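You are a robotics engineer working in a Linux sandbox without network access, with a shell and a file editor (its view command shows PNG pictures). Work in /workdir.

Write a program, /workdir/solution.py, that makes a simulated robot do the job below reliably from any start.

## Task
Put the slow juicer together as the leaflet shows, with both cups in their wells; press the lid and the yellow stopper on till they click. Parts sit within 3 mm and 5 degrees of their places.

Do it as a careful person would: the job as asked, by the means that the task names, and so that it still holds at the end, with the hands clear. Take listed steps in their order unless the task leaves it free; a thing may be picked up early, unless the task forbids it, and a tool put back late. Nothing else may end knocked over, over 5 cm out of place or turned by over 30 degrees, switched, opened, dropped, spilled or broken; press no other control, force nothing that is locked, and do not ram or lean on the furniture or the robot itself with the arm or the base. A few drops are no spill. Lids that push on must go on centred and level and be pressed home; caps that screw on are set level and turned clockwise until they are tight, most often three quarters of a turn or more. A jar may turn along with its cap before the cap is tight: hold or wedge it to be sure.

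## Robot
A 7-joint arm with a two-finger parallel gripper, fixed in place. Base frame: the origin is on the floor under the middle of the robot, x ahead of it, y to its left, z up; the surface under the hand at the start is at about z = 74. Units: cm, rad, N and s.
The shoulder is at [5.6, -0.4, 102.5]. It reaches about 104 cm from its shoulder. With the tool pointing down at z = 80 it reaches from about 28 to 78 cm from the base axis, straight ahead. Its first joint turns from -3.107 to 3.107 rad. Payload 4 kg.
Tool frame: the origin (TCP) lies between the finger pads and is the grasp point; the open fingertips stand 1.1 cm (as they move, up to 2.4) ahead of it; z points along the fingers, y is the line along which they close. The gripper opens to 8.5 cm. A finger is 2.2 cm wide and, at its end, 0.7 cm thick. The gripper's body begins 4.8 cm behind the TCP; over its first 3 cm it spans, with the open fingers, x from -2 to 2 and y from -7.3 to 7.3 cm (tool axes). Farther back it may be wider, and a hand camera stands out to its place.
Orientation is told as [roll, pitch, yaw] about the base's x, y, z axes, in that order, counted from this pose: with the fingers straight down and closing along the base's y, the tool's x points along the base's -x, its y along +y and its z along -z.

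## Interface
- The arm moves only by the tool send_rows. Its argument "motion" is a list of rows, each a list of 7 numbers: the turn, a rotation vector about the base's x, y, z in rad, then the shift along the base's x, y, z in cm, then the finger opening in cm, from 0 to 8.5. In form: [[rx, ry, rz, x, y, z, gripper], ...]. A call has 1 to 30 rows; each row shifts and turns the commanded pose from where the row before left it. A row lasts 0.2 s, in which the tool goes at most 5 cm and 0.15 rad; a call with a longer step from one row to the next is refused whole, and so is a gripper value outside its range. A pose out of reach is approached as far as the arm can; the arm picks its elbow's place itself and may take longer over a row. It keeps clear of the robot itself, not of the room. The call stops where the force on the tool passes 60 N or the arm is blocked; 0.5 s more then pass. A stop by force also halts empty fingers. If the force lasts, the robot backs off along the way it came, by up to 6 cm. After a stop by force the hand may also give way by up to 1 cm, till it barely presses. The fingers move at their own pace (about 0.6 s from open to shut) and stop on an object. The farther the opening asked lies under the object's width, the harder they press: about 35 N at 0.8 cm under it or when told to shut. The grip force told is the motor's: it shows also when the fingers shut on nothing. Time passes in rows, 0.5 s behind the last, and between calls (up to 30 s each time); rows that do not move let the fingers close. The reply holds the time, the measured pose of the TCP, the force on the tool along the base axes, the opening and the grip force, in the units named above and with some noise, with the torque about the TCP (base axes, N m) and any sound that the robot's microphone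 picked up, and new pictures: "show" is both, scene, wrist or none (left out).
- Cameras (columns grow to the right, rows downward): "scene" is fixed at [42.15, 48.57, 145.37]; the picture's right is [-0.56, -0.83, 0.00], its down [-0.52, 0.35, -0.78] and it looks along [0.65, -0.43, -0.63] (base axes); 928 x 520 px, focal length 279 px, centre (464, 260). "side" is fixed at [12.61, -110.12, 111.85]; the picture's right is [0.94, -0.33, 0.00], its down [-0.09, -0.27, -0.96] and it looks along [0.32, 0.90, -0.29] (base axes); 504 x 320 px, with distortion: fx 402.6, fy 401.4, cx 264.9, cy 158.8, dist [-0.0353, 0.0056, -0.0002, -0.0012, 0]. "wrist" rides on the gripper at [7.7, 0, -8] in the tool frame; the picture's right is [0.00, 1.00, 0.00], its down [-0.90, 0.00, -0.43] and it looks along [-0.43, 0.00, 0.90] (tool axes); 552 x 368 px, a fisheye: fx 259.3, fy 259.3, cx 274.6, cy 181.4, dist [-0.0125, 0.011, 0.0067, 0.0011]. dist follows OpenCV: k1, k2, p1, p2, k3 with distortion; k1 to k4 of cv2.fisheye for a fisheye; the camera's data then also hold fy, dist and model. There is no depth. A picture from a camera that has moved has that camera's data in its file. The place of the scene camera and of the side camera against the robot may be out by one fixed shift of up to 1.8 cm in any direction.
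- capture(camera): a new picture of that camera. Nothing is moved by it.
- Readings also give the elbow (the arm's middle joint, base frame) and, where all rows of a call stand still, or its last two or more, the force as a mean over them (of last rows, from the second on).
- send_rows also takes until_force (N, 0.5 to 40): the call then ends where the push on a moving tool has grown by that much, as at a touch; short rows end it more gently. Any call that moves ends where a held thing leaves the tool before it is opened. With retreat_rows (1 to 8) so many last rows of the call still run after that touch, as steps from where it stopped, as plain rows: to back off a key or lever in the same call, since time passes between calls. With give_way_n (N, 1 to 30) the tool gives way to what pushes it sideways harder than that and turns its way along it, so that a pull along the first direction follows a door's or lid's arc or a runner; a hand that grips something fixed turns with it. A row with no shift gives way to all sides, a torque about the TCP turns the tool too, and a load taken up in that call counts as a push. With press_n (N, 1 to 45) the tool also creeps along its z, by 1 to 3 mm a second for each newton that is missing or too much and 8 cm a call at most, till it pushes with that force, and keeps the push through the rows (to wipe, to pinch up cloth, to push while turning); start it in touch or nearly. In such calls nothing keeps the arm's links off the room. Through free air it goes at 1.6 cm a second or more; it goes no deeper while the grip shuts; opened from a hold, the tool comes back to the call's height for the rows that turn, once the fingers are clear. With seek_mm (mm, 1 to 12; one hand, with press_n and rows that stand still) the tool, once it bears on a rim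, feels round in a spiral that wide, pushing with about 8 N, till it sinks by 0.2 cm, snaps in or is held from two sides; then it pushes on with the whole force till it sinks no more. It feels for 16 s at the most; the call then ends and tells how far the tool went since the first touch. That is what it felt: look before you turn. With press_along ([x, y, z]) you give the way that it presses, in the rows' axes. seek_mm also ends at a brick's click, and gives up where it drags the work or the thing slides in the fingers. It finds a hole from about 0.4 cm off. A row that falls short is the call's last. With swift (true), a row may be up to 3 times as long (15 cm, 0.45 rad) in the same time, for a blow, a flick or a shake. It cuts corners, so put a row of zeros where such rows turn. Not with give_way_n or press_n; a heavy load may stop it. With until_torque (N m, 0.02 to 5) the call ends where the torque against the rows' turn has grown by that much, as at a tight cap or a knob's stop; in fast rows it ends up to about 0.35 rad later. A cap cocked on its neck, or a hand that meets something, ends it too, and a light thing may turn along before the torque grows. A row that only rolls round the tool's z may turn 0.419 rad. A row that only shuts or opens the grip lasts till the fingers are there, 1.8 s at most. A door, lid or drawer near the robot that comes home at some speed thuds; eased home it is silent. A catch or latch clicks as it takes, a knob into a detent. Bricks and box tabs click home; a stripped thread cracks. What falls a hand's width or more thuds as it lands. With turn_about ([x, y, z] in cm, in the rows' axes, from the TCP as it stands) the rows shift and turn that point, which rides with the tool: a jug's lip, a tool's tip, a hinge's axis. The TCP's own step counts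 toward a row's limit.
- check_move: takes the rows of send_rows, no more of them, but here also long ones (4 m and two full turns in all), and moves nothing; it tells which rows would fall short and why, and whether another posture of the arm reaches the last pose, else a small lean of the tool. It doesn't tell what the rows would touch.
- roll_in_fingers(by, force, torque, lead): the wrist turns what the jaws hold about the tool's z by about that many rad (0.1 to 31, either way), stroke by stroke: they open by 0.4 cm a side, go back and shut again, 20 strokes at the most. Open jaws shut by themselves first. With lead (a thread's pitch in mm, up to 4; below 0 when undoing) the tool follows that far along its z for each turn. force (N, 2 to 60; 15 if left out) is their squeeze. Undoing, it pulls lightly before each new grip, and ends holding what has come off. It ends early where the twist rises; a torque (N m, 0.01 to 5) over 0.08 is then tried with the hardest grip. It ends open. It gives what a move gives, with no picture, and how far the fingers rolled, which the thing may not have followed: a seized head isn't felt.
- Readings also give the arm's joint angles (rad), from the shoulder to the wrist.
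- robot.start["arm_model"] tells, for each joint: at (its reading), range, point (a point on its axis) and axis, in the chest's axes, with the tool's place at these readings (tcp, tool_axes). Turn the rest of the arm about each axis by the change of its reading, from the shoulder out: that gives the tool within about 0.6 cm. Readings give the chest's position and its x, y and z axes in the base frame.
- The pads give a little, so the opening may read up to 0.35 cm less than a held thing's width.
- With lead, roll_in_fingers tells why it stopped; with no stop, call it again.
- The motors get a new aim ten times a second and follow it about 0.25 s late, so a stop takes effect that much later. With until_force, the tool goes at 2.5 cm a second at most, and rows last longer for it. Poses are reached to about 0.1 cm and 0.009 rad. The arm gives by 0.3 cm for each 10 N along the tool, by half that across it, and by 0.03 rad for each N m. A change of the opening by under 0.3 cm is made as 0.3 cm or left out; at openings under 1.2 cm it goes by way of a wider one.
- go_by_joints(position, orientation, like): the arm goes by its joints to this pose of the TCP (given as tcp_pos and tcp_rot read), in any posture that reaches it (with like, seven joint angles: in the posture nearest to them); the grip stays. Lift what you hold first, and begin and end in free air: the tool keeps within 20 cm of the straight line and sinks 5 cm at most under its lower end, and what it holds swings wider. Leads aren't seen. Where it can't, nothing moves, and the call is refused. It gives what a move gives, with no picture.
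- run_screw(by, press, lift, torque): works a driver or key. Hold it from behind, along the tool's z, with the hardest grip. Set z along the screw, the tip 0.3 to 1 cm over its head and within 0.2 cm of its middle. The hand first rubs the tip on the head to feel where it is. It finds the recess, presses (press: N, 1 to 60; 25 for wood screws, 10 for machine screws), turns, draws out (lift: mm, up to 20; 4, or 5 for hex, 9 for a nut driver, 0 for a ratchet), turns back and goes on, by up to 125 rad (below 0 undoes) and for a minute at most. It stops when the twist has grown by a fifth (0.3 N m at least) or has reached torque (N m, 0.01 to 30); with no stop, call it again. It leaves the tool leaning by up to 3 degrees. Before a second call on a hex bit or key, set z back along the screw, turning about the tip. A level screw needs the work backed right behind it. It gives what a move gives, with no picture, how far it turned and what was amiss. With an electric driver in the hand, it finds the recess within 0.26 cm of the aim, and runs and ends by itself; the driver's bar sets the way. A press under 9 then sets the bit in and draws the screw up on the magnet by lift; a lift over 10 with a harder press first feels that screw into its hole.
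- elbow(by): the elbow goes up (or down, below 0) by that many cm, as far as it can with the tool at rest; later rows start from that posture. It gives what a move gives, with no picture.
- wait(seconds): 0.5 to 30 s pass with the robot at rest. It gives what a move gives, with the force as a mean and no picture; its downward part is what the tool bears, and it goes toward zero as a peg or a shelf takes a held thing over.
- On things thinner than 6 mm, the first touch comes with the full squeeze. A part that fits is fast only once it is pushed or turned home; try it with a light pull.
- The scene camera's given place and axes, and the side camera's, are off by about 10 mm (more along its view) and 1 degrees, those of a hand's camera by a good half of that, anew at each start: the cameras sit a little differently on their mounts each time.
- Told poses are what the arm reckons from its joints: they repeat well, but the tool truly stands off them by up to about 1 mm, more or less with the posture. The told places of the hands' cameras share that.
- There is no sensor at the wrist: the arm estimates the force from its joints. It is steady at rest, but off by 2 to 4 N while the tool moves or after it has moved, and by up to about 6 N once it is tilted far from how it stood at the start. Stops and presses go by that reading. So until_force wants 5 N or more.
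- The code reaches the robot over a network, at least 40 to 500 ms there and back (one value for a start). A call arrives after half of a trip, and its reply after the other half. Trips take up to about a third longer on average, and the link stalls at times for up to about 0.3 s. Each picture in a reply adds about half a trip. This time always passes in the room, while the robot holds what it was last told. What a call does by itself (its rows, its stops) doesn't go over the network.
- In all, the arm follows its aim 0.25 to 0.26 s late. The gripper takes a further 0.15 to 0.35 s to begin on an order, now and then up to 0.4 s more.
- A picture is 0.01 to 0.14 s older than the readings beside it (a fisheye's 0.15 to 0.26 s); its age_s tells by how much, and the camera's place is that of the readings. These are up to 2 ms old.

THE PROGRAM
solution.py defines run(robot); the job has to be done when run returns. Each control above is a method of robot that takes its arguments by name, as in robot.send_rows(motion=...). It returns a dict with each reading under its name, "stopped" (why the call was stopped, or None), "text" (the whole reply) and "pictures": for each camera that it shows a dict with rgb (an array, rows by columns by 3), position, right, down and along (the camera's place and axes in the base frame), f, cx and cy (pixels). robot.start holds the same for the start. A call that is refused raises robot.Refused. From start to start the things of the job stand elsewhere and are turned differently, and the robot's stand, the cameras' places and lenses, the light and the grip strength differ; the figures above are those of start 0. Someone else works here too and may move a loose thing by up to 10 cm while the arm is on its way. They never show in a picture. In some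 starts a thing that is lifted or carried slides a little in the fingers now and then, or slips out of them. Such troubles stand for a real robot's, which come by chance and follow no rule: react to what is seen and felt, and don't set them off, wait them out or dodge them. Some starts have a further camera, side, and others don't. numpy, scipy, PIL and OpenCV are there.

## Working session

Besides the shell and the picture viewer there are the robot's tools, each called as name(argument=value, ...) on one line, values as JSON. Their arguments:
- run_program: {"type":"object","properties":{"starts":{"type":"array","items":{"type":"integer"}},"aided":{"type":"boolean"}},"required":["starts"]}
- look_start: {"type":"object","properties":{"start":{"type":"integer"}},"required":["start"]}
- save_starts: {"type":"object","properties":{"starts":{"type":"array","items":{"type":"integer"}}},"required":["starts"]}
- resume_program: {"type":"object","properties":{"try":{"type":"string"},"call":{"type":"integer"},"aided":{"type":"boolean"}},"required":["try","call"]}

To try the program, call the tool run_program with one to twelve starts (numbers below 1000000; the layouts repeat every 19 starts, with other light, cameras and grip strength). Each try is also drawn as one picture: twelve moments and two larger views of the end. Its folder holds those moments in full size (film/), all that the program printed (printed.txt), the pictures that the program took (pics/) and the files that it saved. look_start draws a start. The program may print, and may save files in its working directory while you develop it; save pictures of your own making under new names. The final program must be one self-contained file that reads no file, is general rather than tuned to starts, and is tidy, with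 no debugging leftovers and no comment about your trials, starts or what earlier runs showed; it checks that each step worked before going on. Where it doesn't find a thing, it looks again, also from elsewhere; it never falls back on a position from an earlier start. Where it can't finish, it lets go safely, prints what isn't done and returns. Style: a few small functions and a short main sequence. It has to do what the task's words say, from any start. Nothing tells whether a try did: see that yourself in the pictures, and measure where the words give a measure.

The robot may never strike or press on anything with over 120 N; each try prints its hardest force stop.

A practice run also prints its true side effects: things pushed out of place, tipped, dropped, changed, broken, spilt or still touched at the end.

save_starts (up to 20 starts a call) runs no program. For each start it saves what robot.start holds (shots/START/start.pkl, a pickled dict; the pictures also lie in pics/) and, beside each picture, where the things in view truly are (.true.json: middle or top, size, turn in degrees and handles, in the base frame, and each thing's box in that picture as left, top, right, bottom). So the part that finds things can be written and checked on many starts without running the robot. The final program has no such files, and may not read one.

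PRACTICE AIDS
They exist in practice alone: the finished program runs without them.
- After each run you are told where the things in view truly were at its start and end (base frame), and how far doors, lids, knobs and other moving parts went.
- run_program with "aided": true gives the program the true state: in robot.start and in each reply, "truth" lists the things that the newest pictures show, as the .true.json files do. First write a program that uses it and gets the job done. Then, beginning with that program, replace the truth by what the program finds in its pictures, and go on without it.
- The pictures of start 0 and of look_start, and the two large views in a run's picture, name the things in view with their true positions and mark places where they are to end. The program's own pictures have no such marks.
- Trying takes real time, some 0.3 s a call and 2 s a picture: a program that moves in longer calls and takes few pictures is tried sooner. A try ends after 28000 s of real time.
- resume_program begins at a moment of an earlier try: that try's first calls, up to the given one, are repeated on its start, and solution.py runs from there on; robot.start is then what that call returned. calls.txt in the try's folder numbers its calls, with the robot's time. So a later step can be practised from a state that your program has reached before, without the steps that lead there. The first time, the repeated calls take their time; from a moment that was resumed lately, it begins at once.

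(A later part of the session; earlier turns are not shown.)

View /tmp/a.png

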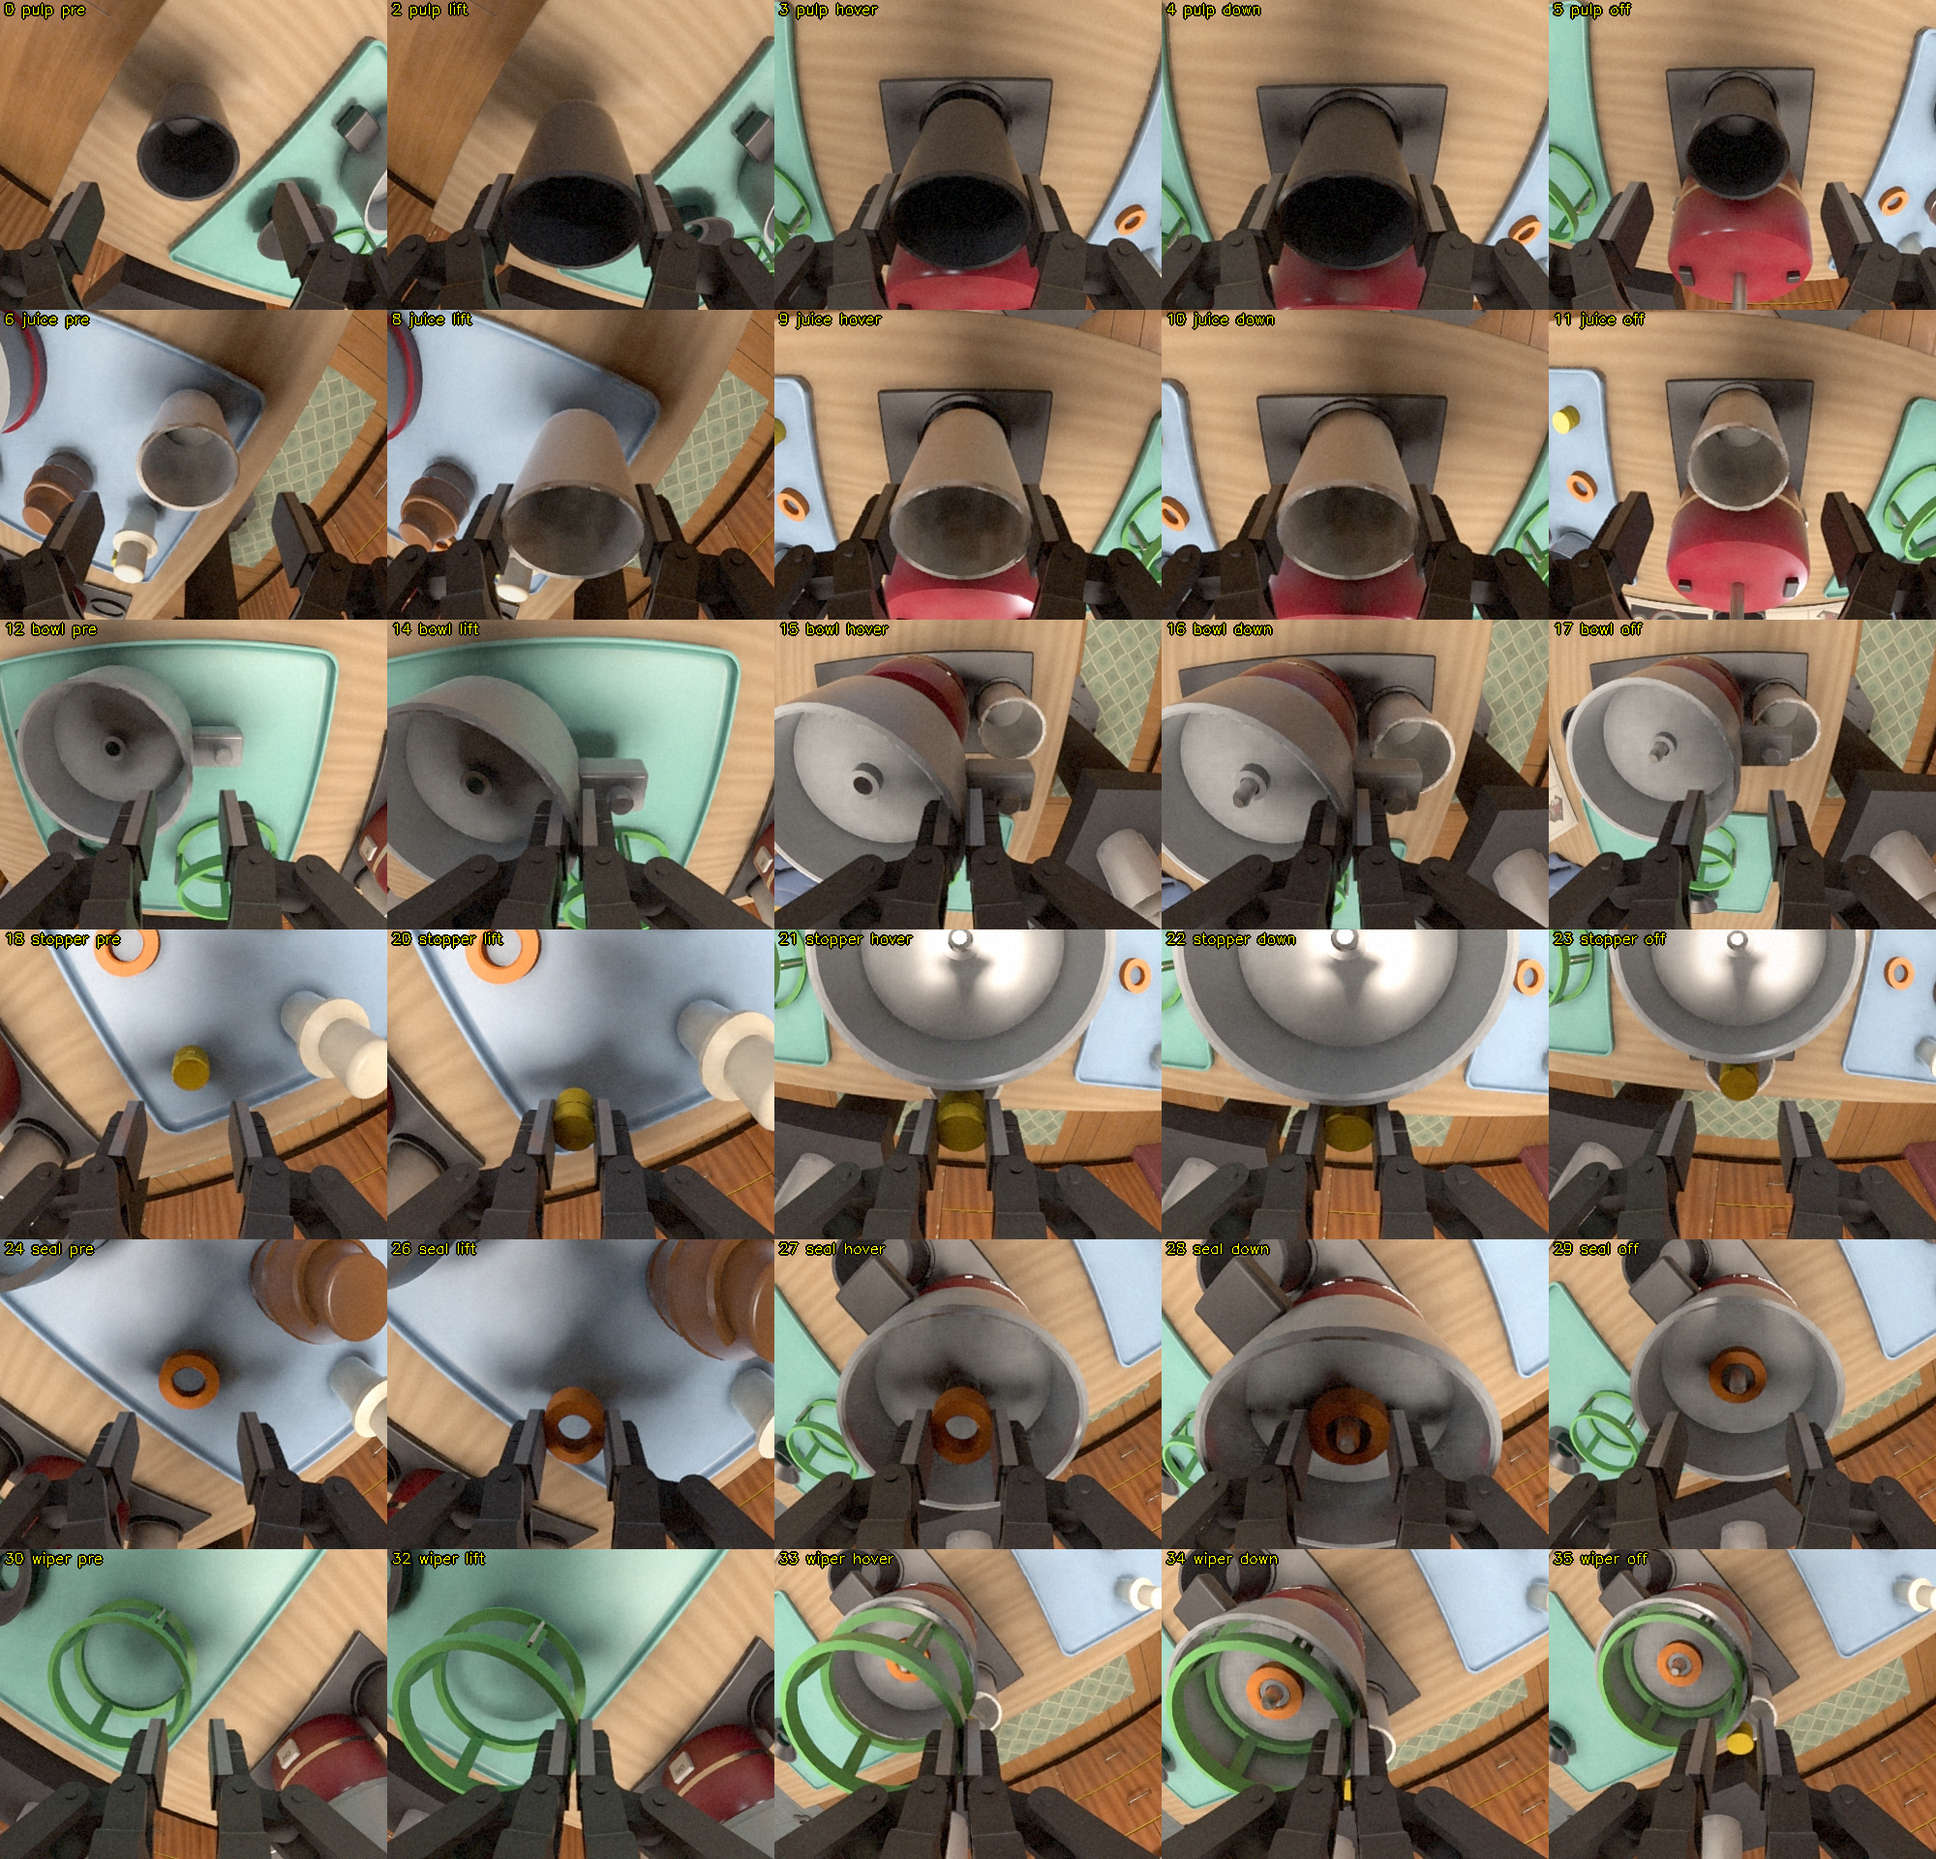

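View /tmp/b.png

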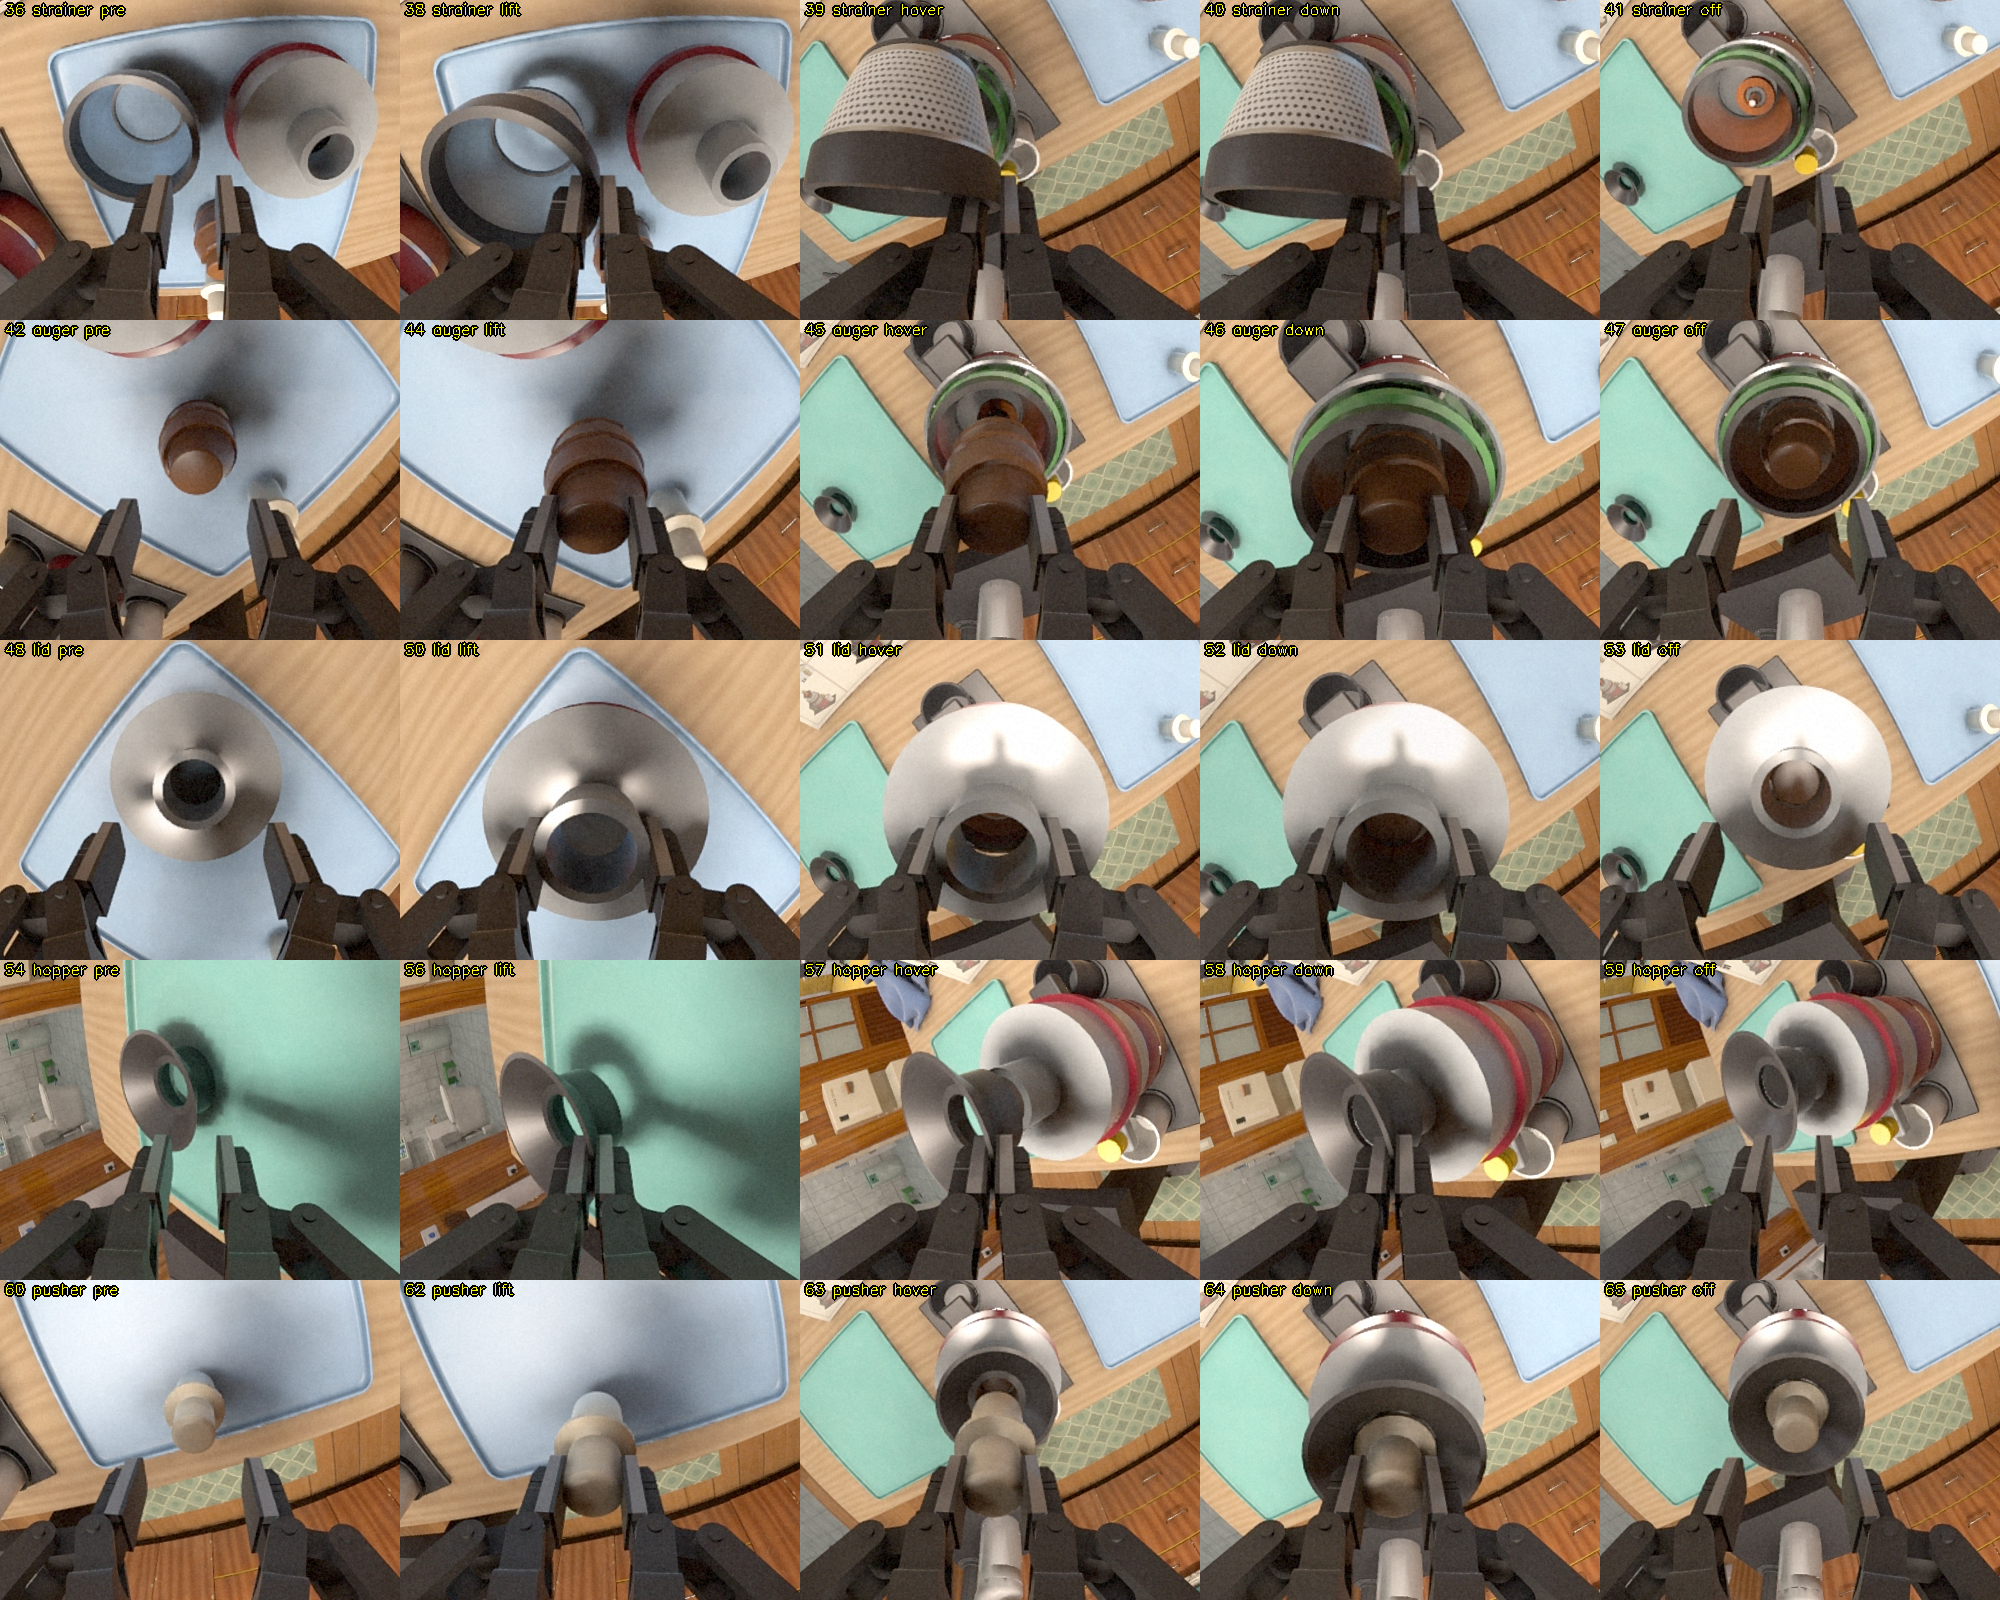

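```bash
cd /workdir; ls; ls dev runs; cat solution.py; cat dev/lib1.py; cat dev/geo.py
```

```text
dev
pics
runs
shots
solution.py
start0
tools_truth.py
dev:
cal1.py
cal4.npy
fit2.py
geo.py
lib0.py
lib1.py
prof.py
rect1.py
vis.py

runs:
002_start1
003_start4
004_start4
005_start4
006_start4
007_start4
import numpy as np, pickle, json
from scipy.spatial.transform import Rotation as Rot
R0=np.diag([-1.,1,-1])
def rz(a): return Rot.from_rotvec([0,0,a]).as_matrix()
def ry(a): return Rot.from_rotvec([0,a,0]).as_matrix()
def rx(a): return Rot.from_rotvec([a,0,0]).as_matrix()
def ahead(w): return -3.27+np.sqrt(5.715**2-(w/2-.55)**2)
def wrap(a): return (a+np.pi)%(2*np.pi)-np.pi
def az(p): return np.arctan2(p[1],p[0]-6)
UP=np.array([0,0,1.])
class Arm:
    def __init__(s,robot):
        s.r=robot; s.g=8.5; s.shots=[]; s.note(robot.start); s.cp,s.cR=s.p,s.R
    def note(s,o):
        s.o=o; s.p=np.array(o['tcp_pos'],float); s.R=Rot.from_euler('xyz',o['tcp_rot']).as_matrix()@R0
        return o
    def pr(s,t):
        o=s.o; extra=[l for l in o['text'].split('\n') if not l.startswith(('t:','tcp','contact','wrist_t','gripper','joint','elbow','chest'))]
        print('%-14s'%t,o['t'],o['tcp_pos'],o['tcp_rot'],'F',o['contact_force'],o['wrist_torque'],'w',o['gripper_width'],o['gripper_force'],np.round(o['joint angles'],2),extra)
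    def path(s,poses,**kw):
        rows=[]; p0,R0_=s.cp,s.cR; step=kw.pop('step',4.)
        for p,R in poses:
            rv=Rot.from_matrix(R@R0_.T).as_rotvec(); d=p-p0
            n=max(1,int(np.ceil(max(np.linalg.norm(d)/step,np.linalg.norm(rv)/0.14))))
            rows+=[[*map(float,rv/n),*map(float,d/n),float(s.g)]]*n; p0,R0_=p,R
        s.cp,s.cR=p0,R0_
        while rows:
            o=s.note(s.r.send_rows(motion=rows[:30],**kw)); rows=rows[30:]
            if o['stopped']: s.cp,s.cR=s.p,s.R; break
        return o
    def move(s,p=None,R=None,g=None,**kw):
        if g is not None: s.g=g
        return s.path([(s.cp if p is None else np.array(p,float),s.cR if R is None else R)],**kw)
    def fine(s):
        p,R=s.cp,s.cR
        for _ in range(3):
            if np.linalg.norm(s.p-p)<.05 and Rot.from_matrix(R@s.R.T).magnitude()<.005: break
            s.cp,s.cR=s.p,s.R; s.move(p,R)
    def travel(s,p,R,z):
        def split(p,R):
            yaw=np.arctan2(-R[1,0],-R[0,0]); return wrap(yaw-az(p)+np.pi),Rot.from_matrix(rz(-yaw)@R@R0.T).as_rotvec()
        p=np.array(p,float); a,b=s.cp,p; (ya,ta),(yb,tb)=split(a,s.cR),split(b,R)
        poses=[(np.r_[a[:2],max(z,a[2])],s.cR)]
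        n=int(max(abs(yb-ya+az(b)-az(a))/.13,np.linalg.norm(b-a)/3.5,2))+1
        for t in np.linspace(0,1,n+1)[1:]:
            A=az(a)+(az(b)-az(a))*t; r=np.hypot(a[0]-6,a[1])*(1-t)+np.hypot(b[0]-6,b[1])*t
            poses.append((np.array([6+r*np.cos(A),r*np.sin(A),max(z,a[2])*(1-t)+max(z,b[2])*t]),rz(ya+(yb-ya)*t+A-np.pi)@Rot.from_rotvec(ta+(tb-ta)*t).as_matrix()@R0))
        poses.append((p,R)); return s.path(poses)
    def snap(s,tag,cam='wrist'):
        o=s.r.capture(camera=cam); p=o['pictures'][cam]
        s.shots.append(dict(tag=tag,pic=p,p=s.p.copy(),R=s.R.copy(),w=s.o['gripper_width'],truth=o.get('truth'),q=s.o['joint angles']))
        pickle.dump(s.shots,open('shots.pkl','wb'))
        return p
def run(robot):
    a=Arm(robot)
    a.note(robot.go_by_joints(position=[45,0,105],orientation=[0,0,np.pi],like=[0,0.3,0,1.5,0,1.3,0])); a.cp,a.cR=np.array([45,0,105.]),rz(np.pi)@R0
    M=np.array([42.375,-23.017,74]); ma=np.radians(-174.54); X=rz(ma)[:,0]
    def job(n,c,tip,w,opn,yaw,dst,yaw2,tilt=np.eye(3),hover=2,z=96,press=0):
        "c base centre; tip: fingertip midpoint in the frame turned by yaw"
        c=np.array(c,float); dst=np.array(dst,float); G=tilt@R0; off=np.array(tip)-G[:,2]*ahead(w)
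        R=rz(yaw)@G; p=c+rz(yaw)@off; a.g=opn
        a.travel(p-R[:,2]*5,R,z); a.fine(); a.snap(n+' pre'); a.move(p,until_force=8); a.fine(); a.pr(n+' at')
        a.move(g=0); a.pr('shut'); a.snap(n+' shut'); a.move(a.cp+UP*3); a.pr('lift'); a.snap(n+' lift')
        R=rz(yaw2)@G; p=dst+rz(yaw2)@off
        a.travel(p+UP*hover,R,max(z,p[2]+hover)); a.fine(); a.pr('hover'); a.snap(n+' hover')
        a.move(p-UP*.6,until_force=6,step=.3); a.pr('down'); print('   dz',a.p-p); a.snap(n+' down')
        if press:
            a.move(a.cp-UP*1.5,until_force=press,step=.1); a.pr('press'); print('   dz',a.p-p)
        a.move(g=opn); a.move(a.cp-R[:,2]*5); a.pr('off'); a.snap(n+' off')
    o=lambda c:az(c)+np.pi
    job('pulp',[45.3,29.1,74],[0,0,5.5],5.7,8,o([45.3,29.1]),M-9.7*X+UP*.5,ma)
    job('juice',[33.12,-60.49,74.4],[0,0,5.5],5.7,8,o([33.1,-60.5]),M+9.7*X+UP*.5,ma+np.pi-.0)
    B=M+UP*10
    job('bowl',[53.81,8.83,74.4],[0,5.7,3.5],.4,3,np.radians(-89.47-90),B,ma-np.pi/2,hover=5)
    job('stopper',[33.8,-41,74.4],[0,0,.5],2.3,4,o([33.8,-41])+.5,B+7.98*X+UP*2.5,ma,z=100,press=30)
    job('seal',[42.31,-41.32,74.4],[0,0,.2],3.8,4.8,o([42.3,-41.3]),B+UP*1.3,o(M),hover=3.5,z=100)
    job('wiper',[40.815,-.68,74.4],[0,4.85,4.9],.4,2,np.pi+.6,B+UP*1.3,o(M),hover=6,z=101)
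    job('strainer',[54.98,-45.565,74.4],[0,4.3,6.],.5,2,o([55,-45.6])+.6,B+UP*1.3,o(M),hover=7,z=102)
    job('auger',[42,-50.3,74.4],[0,0,6.],3.1,5,o([42,-50.3]),B+UP*2.3,o(M),hover=7,z=103)
    job('lid',[52.716,-58.18,74.4],[0,0,5.3],4.4,6.5,o([52.7,-58.2]),B+UP*5,o(M),tilt=ry(.3),hover=5.5,z=104,press=38)
    job('hopper',[42.31,13.32,74.4],[0,3.05,2.35],.3,2,np.pi,B+UP*11.3,o(M),tilt=rx(-.77),hover=3,z=105)
    job('pusher',[33.5,-49,74.4],[0,0,6.2],2.7,4.5,o([33.5,-49])+.7,B+UP*8.6,o(M),hover=7.5,z=110)
    a.move(a.cp+UP*3)
import numpy as np, pickle, json
from scipy.spatial.transform import Rotation as Rot
R0=np.diag([-1.,1,-1])
def rz(a): return Rot.from_rotvec([0,0,a]).as_matrix()
def ry(a): return Rot.from_rotvec([0,a,0]).as_matrix()
def rx(a): return Rot.from_rotvec([a,0,0]).as_matrix()
def ahead(w): return -3.27+np.sqrt(5.715**2-(w/2-.55)**2)
def wrap(a): return (a+np.pi)%(2*np.pi)-np.pi
def az(p): return np.arctan2(p[1],p[0]-6)
UP=np.array([0,0,1.])
class Arm:
    def __init__(s,robot):
        s.r=robot; s.g=8.5; s.shots=[]; s.note(robot.start); s.cp,s.cR=s.p,s.R
    def note(s,o):
        s.o=o; s.p=np.array(o['tcp_pos'],float); s.R=Rot.from_euler('xyz',o['tcp_rot']).as_matrix()@R0
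        return o
    def pr(s,t):
        o=s.o; extra=[l for l in o['text'].split('\n') if not l.startswith(('t:','tcp','contact','wrist_t','gripper','joint','elbow','chest'))]
        print('%-14s'%t,o['t'],o['tcp_pos'],o['tcp_rot'],'F',o['contact_force'],o['wrist_torque'],'w',o['gripper_width'],o['gripper_force'],np.round(o['joint angles'],2),extra)
    def path(s,poses,**kw):
        rows=[]; p0,R0_=s.cp,s.cR; step=kw.pop('step',4.)
        for p,R in poses:
            rv=Rot.from_matrix(R@R0_.T).as_rotvec(); d=p-p0
            n=max(1,int(np.ceil(max(np.linalg.norm(d)/step,np.linalg.norm(rv)/0.14))))
            rows+=[[*map(float,rv/n),*map(float,d/n),float(s.g)]]*n; p0,R0_=p,R
        s.cp,s.cR=p0,R0_
        while rows:
            o=s.note(s.r.send_rows(motion=rows[:30],**kw)); rows=rows[30:]
            if o['stopped']: s.cp,s.cR=s.p,s.R; break
        return o
    def move(s,p=None,R=None,g=None,**kw):
        if g is not None: s.g=g
        return s.path([(s.cp if p is None else np.array(p,float),s.cR if R is None else R)],**kw)
    def fine(s):
        p,R=s.cp,s.cR
        for _ in range(3):
            if np.linalg.norm(s.p-p)<.05 and Rot.from_matrix(R@s.R.T).magnitude()<.005: break
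            s.cp,s.cR=s.p,s.R; s.move(p,R)
    def travel(s,p,R,z):
        def split(p,R):
            yaw=np.arctan2(-R[1,0],-R[0,0]); return wrap(yaw-az(p)+np.pi),Rot.from_matrix(rz(-yaw)@R@R0.T).as_rotvec()
        p=np.array(p,float); a,b=s.cp,p; (ya,ta),(yb,tb)=split(a,s.cR),split(b,R)
        poses=[(np.r_[a[:2],max(z,a[2])],s.cR)]
        n=int(max(abs(yb-ya+az(b)-az(a))/.13,np.linalg.norm(b-a)/3.5,2))+1
        for t in np.linspace(0,1,n+1)[1:]:
            A=az(a)+(az(b)-az(a))*t; r=np.hypot(a[0]-6,a[1])*(1-t)+np.hypot(b[0]-6,b[1])*t
            poses.append((np.array([6+r*np.cos(A),r*np.sin(A),max(z,a[2])*(1-t)+max(z,b[2])*t]),rz(ya+(yb-ya)*t+A-np.pi)@Rot.from_rotvec(ta+(tb-ta)*t).as_matrix()@R0))
        poses.append((p,R)); return s.path(poses)
    def snap(s,tag,cam='wrist'):
        o=s.r.capture(camera=cam); p=o['pictures'][cam]
        s.shots.append(dict(tag=tag,pic=p,p=s.p.copy(),R=s.R.copy(),w=s.o['gripper_width'],truth=o.get('truth'),q=s.o['joint angles']))
        pickle.dump(s.shots,open('shots.pkl','wb'))
        return p
import numpy as np, cv2, pickle
from scipy.spatial.transform import Rotation as Rot
from scipy.optimize import least_squares
class V:
    def __init__(s,pic):
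        s.pic=pic; s.A=np.array([pic['right'],pic['down'],pic['along']],float); s.c=np.array(pic['position'],float)
        im=np.sqrt(pic['rgb'].astype(np.float32)/255+0.02)
        im=cv2.GaussianBlur(im,(0,0),0.7)
        s.gx=cv2.Sobel(im,-1,1,0)/8; s.gy=cv2.Sobel(im,-1,0,1)/8
    def cam(s,P,cal): return Rot.from_rotvec(cal[:3]).apply(((P-s.c)@s.A.T).reshape(-1,3)-cal[3:6]).reshape(P.shape)
    def eye(s,cal): return s.c+cal[3:6]@s.A
    def px(s,P,cal):
        q=s.cam(P,cal); x,y,z=q[...,0],q[...,1],q[...,2]; pic=s.pic
        r=np.hypot(x,y)+1e-12; th=np.arctan2(r,z); k=pic['dist']; t2=th*th
        d=th*(1+t2*(k[0]+t2*(k[1]+t2*(k[2]+t2*k[3]))))/r*pic['f']*(1+(cal[6] if len(cal)>6 else 0))
        return np.stack([pic['cx']+x*d,pic['cy']+y*d],-1)
    def grad(s,u,n):
        sh=u.shape[:-1]; m=u.reshape(-1,sh[-1],2).astype(np.float32)
        gx=cv2.remap(s.gx,m,None,cv2.INTER_LINEAR).reshape(*sh,3); gy=cv2.remap(s.gy,m,None,cv2.INTER_LINEAR).reshape(*sh,3)
        return np.linalg.norm(gx*n[...,0:1]+gy*n[...,1:2],axis=-1), np.linalg.norm(gx*n[...,1:2]-gy*n[...,0:1],axis=-1)
    def un(s,P,T,cal):
        u=s.px(P,cal); t=s.px(P+0.01*T,cal)-u; t/=np.linalg.norm(t,axis=-1,keepdims=True)
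        return u,np.stack([t[...,1],-t[...,0]],-1)
    def edges(s,u,n,L):
        d=np.arange(-L-.25,L+.26,.25); g,_=s.grad(u[:,None]+d[None,:,None]*n[:,None],n[:,None])
        g=cv2.GaussianBlur(g,(7,1),1.2)
        k=g.argmax(1); ok=(k>0)&(k<len(d)-1); k=np.clip(k,1,len(d)-2); i=np.arange(len(u))
        a,b,c=g[i,k-1],g[i,k],g[i,k+1]; off=d[k]+.25*(a-c)/(2*(a-2*b+c)-1e-9)
        ok&=(b>0.012)&(u[:,1]<232)&(u[:,1]>3)
        return u+np.clip(off,-L,L)[:,None]*n,ok,b
def circle(c,r,z,n=60):
    a=np.arange(n)*2*np.pi/n
    return np.stack([c[0]+r*np.cos(a),c[1]+r*np.sin(a),z+0*a],-1),np.stack([-np.sin(a),np.cos(a),0*a],-1)
```

```bash
cd /workdir; cat dev/vis.py dev/fit2.py tools_truth.py; cat shots/4/pics/000_wrist.true.json | head -80; ls shots/4/pics
```

```text
import numpy as np, cv2, pickle
def project(pic,P):
    P=np.asarray(P,float)-pic['position']
    x,y,z=P@pic['right'],P@pic['down'],P@pic['along']
    if pic.get('model')=='fisheye':
        r=np.hypot(x,y)+1e-12; th=np.arctan2(r,z); k=pic['dist']; t2=th*th
        d=th*(1+t2*(k[0]+t2*(k[1]+t2*(k[2]+t2*k[3]))))/r
        return np.stack([pic['cx']+pic['f']*x*d,pic['cy']+pic['fy']*y*d],-1)
    return np.stack([pic['cx']+pic['f']*x/z,pic['cy']+pic['f']*y/z],-1)
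def rect(pic,o,u,v,w,h,s,interp=cv2.INTER_CUBIC):
    a=(np.arange(int(w*s))-w*s/2+.5)/s; b=(np.arange(int(h*s))-h*s/2+.5)/s
    P=np.asarray(o)+a[None,:,None]*np.asarray(u)+b[:,None,None]*np.asarray(v)
    m=project(pic,P).astype(np.float32)
    return cv2.remap(pic['rgb'],m[...,0],m[...,1],interp)
def montage(ims,n,path):
    ims=list(ims)
    while len(ims)%n: ims.append(ims[0]*0)
    cv2.imwrite(path,np.vstack([np.hstack(ims[i:i+n]) for i in range(0,len(ims),n)])[...,::-1])
def label(im,t):
    im=np.ascontiguousarray(im); cv2.putText(im,str(t),(4,14),0,0.5,(0,0,0),3); cv2.putText(im,str(t),(4,14),0,0.5,(255,255,0),1); return im
import sys; sys.path.insert(0,'dev')
from geo import *; from vis import *
S=pickle.load(open('runs/004_start4/shots.pkl','rb')); VV=[V(s['pic']) for s in S]
def seg(a,b,n=None):
    a,b=np.array(a,float),np.array(b,float); t=np.linspace(.12,.88,n or 8)[:,None]
    return a+(b-a)*t,np.tile((b-a)/np.linalg.norm(b-a),(len(t),1))
def rec(x0,x1,y0,y1,z,n=None): return [seg([x0,y0,z],[x1,y0,z],n),seg([x1,y0,z],[x1,y1,z],n),seg([x1,y1,z],[x0,y1,z],n),seg([x0,y1,z],[x0,y0,z],n)]
p=dict(c0=-.0045,c1=.0126,c2=-.01,c3=.394,c4=-.12,c5=1.1,
 mx=42.4,my=-23,ma=np.radians(-175),mr=5.28,mz=83.85,px=13.,py=6.,pz=74.35,lz=84.3,ly=4.,lw=.45,lW=1.02,wx=9.8,wr=2.95,wz=75.1,sr=.33,sz=87.8,
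 bx=53.8,by=8.8,ba=np.radians(-90),bR=5.8,br=5.45,bz=80.35,hr=.47,hR=.8,hz=76.6,sx=9.3,sy=1.2,sZ=77.,qx=-9.,qy=1.5,qz=77.5,nx=7.8,nr=.55,nz=77.8,fr=5.45,fz=75.6,
 hx=42.3,hy=13.3,hoR=4.35,hoz=77.95,hi=1.65,hi2=2.23,hiz=76.15, cx=45.3,cy=29.1,cR=2.85,cr=2.55,cz=81.95, lx=52.7,lyy=-58.2,lr=1.65,lR=2.15,lzz=82.15,lB=5.73,lBz=79.03,
 stx=54.95,sty=-45.6,stR=4.48,stz=81.2, ox=42.3,oy=-41.35,oR=1.85,orr=1.03,oz=75.42, wix=40.8,wiy=-.7,wiR=4.95,wir=4.58,wiz=80.15)
def models(p):
    g=type('o',(),p); M={}
    def put(L,x,y,a):
        P,T=map(np.vstack,zip(*L)); R=Rot.from_rotvec([0,0,a]); return R.apply(P)+[x,y,0],R.apply(T)
    O=[0,0]
    M['motor']=put([circle(O,g.mr,g.mz),circle(O,g.sr,g.sz,12),*rec(-g.lw,g.lw,g.ly-g.lw,g.ly+g.lw,g.lz,4),*rec(-g.lW,g.lW,-g.ly-g.lw,-g.ly+g.lw,g.lz,4)],g.mx,g.my,g.ma)
    M['base']=put([*rec(-g.px,g.px,-g.py,g.py,g.pz,30),circle([g.wx,0],g.wr,g.wz),circle([-g.wx,0],g.wr,g.wz)],g.mx,g.my,g.ma)
    M['bowl']=put([circle(O,g.bR,g.bz),circle(O,g.br,g.bz),circle(O,g.hr,g.hz,16),circle(O,g.hR,g.hz,16)],g.bx,g.by,g.ba)
    M['spout']=put([circle(O,g.fr,g.fz),circle([g.nx,0],g.nr,g.nz,16),*rec(6.2,g.sx,-g.sy,g.sy,g.sZ)[:3],*[rec(g.qx,-6.2,-g.qy,g.qy,g.qz)[k] for k in (0,2,3)]],g.bx,g.by,g.ba)
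    M['hopper']=put([circle(O,g.hoR,g.hoz),circle(O,g.hi,g.hiz),circle(O,g.hi2,g.hiz)],g.hx,g.hy,0)
    M['pulp']=put([circle(O,g.cR,g.cz),circle(O,g.cr,g.cz)],g.cx,g.cy,0)
    M['lid']=put([circle(O,g.lR,g.lzz),circle(O,g.lr,g.lzz),circle(O,g.lB,g.lBz)],g.lx,g.lyy,0)
    M['strainer']=put([circle(O,g.stR,g.stz)],g.stx,g.sty,0)
    M['seal']=put([circle(O,g.oR,g.oz),circle(O,g.orr,g.oz)],g.ox,g.oy,0)
    M['wiper']=put([circle(O,g.wiR,g.wiz),circle(O,g.wir,g.wiz)],g.wix,g.wiy,0)
    return M
def vis(n,P,e,p):
    Q=P[:,None]+(e-P)[:,None]*np.linspace(.02,1,80)[None,:,None]
    if n=='base': return ~((np.hypot(Q[...,0]-p['mx'],Q[...,1]-p['my'])<6.1)&(Q[...,2]<84)).any(1)
    if n=='spout':
        r=np.hypot(Q[...,0]-p['bx'],Q[...,1]-p['by']); return ~((r<6.1)&(r>5.42)&(Q[...,2]<80.6)).any(1)
    return np.ones(len(P),bool)
K=list(p); x=np.array([p[k] for k in K]); x0=x.copy()
use=lambda t:{'motor':['motor','base'],'wellA':['motor','base'],'wellB':['motor','base'],'bowl':['bowl','spout']}.get(t,[t])
for L in (2.5,2,2,1.5,1.5):
    p=dict(zip(K,x)); M=models(p); obs=[]
    for i,s in enumerate(S):
        for n in use(s['tag']):
            if n not in M: continue
            u,nn=VV[i].un(*M[n],x[:6]); e,ok,b=VV[i].edges(u,nn,L); ok&=vis(n,M[n][0],VV[i].eye(x[:6]),p); obs.append((i,n,ok,e[ok],nn[ok]))
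    def f(x):
        M=models(dict(zip(K,x))); return np.concatenate([((VV[i].px(M[n][0][ok],x[:6])-e)*nn).sum(1) for i,n,ok,e,nn in obs]+[(x-x0)*.3])
    r=least_squares(f,x,loss='cauchy',f_scale=0.5,max_nfev=8); x=r.x; print(np.median(abs(r.fun)),len(r.fun))
print({k:round(float(v),3) for k,v in zip(K,x)}); print(np.degrees([p['ma'],p['ba']]))
np.save('dev/cal4.npy',x[:6])
import json,glob,pickle
def truth(s):
    T={}
    for f in glob.glob(f'/workdir/shots/{s}/pics/*.true.json'):
        for t in json.load(open(f))['things']: T[t['name']]=t
    return T
{"time_s": 0.0, "things": [{"name": "juicer motor", "centre": [42.4, -23.0, 80.9], "size": [26.4, 12.4, 13.9], "yaw": -175.0, "tilt": 0, "foot_top_z": [74.0, 87.9], "box": [142, 14, 258, 188]}, {"name": "juice cup", "centre": [33.1, -60.5, 78.4], "size": [5.8, 5.7, 8.0], "yaw": -92.0, "tilt": 0, "foot_top_z": [74.4, 82.4], "box": [-7, 56, 50, 110]}, {"name": "pulp cup", "centre": [45.3, 29.1, 78.0], "size": [5.8, 5.7, 8.0], "yaw": -119.0, "tilt": 0, "foot_top_z": [74.0, 82.0], "box": [476, 120, 525, 165]}, {"name": "juicer bowl", "centre": [53.8, 8.6, 77.4], "size": [18.4, 11.8, 6.0], "yaw": -90.0, "tilt": 0, "foot_top_z": [74.4, 80.4], "box": [347, 142, 443, 224]}, {"name": "seal ring", "centre": [42.3, -41.4, 74.9], "size": [3.8, 3.8, 1.1], "yaw": -92.0, "tilt": 0, "foot_top_z": [74.4, 75.5], "box": [96, 103, 119, 129]}, {"name": "wiper frame", "centre": [40.8, -0.7, 77.3], "size": [10.8, 10.8, 5.8], "yaw": -90.0, "tilt": 0, "foot_top_z": [74.4, 80.2], "box": [316, 57, 401, 139]}, {"name": "strainer", "centre": [54.9, -45.6, 77.8], "size": [9.1, 9.1, 6.9], "yaw": 81.0, "tilt": 0, "foot_top_z": [74.4, 81.3], "box": [69, 165, 121, 222]}, {"name": "auger", "centre": [42.0, -50.3, 78.1], "size": [5.4, 5.4, 7.4], "yaw":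 -92.0, "tilt": 0, "foot_top_z": [74.4, 81.8], "box": [41, 103, 86, 142]}, {"name": "hopper", "centre": [42.3, 13.3, 76.2], "size": [8.8, 8.8, 3.6], "yaw": -90.0, "tilt": 0, "foot_top_z": [74.4, 78.0], "box": [412, 84, 463, 145]}, {"name": "pusher", "centre": [33.5, -49.0, 78.5], "size": [4.2, 4.2, 8.2], "yaw": -92.0, "tilt": 0, "foot_top_z": [74.4, 82.6], "box": [34, 57, 81, 96]}, {"name": "juicer lid", "centre": [52.7, -58.2, 78.3], "size": [12.8, 12.8, 7.8], "yaw": -92.0, "tilt": 0, "foot_top_z": [74.4, 82.2], "box": [31, 141, 82, 208]}, {"name": "spout stopper", "centre": [33.8, -41.0, 75.4], "size": [2.3, 2.3, 2.0], "yaw": -92.0, "tilt": 0, "foot_top_z": [74.4, 76.4], "box": [92, 58, 112, 78]}, {"name": "teal draining tray", "centre": [44.8, 6.3, 74.6], "size": [29.0, 33.0, 1.3], "yaw": -90.0, "tilt": 0, "foot_top_z": [74.0, 75.3], "box": [296, 9, 486, 216]}, {"name": "juicer leaflet", "centre": [75.9, -20.4, 87.3], "size": [42.0, 19.3, 26.5], "yaw": -85.0, "tilt": 0, "foot_top_z": [74.0, 100.5], "box": [127, 222, 384, 396]}]}000_scene.json
000_scene.png
000_scene.true.json
000_side.json
000_side.png
000_side.true.json
000_wrist.json
000_wrist.png
000_wrist.true.json
```

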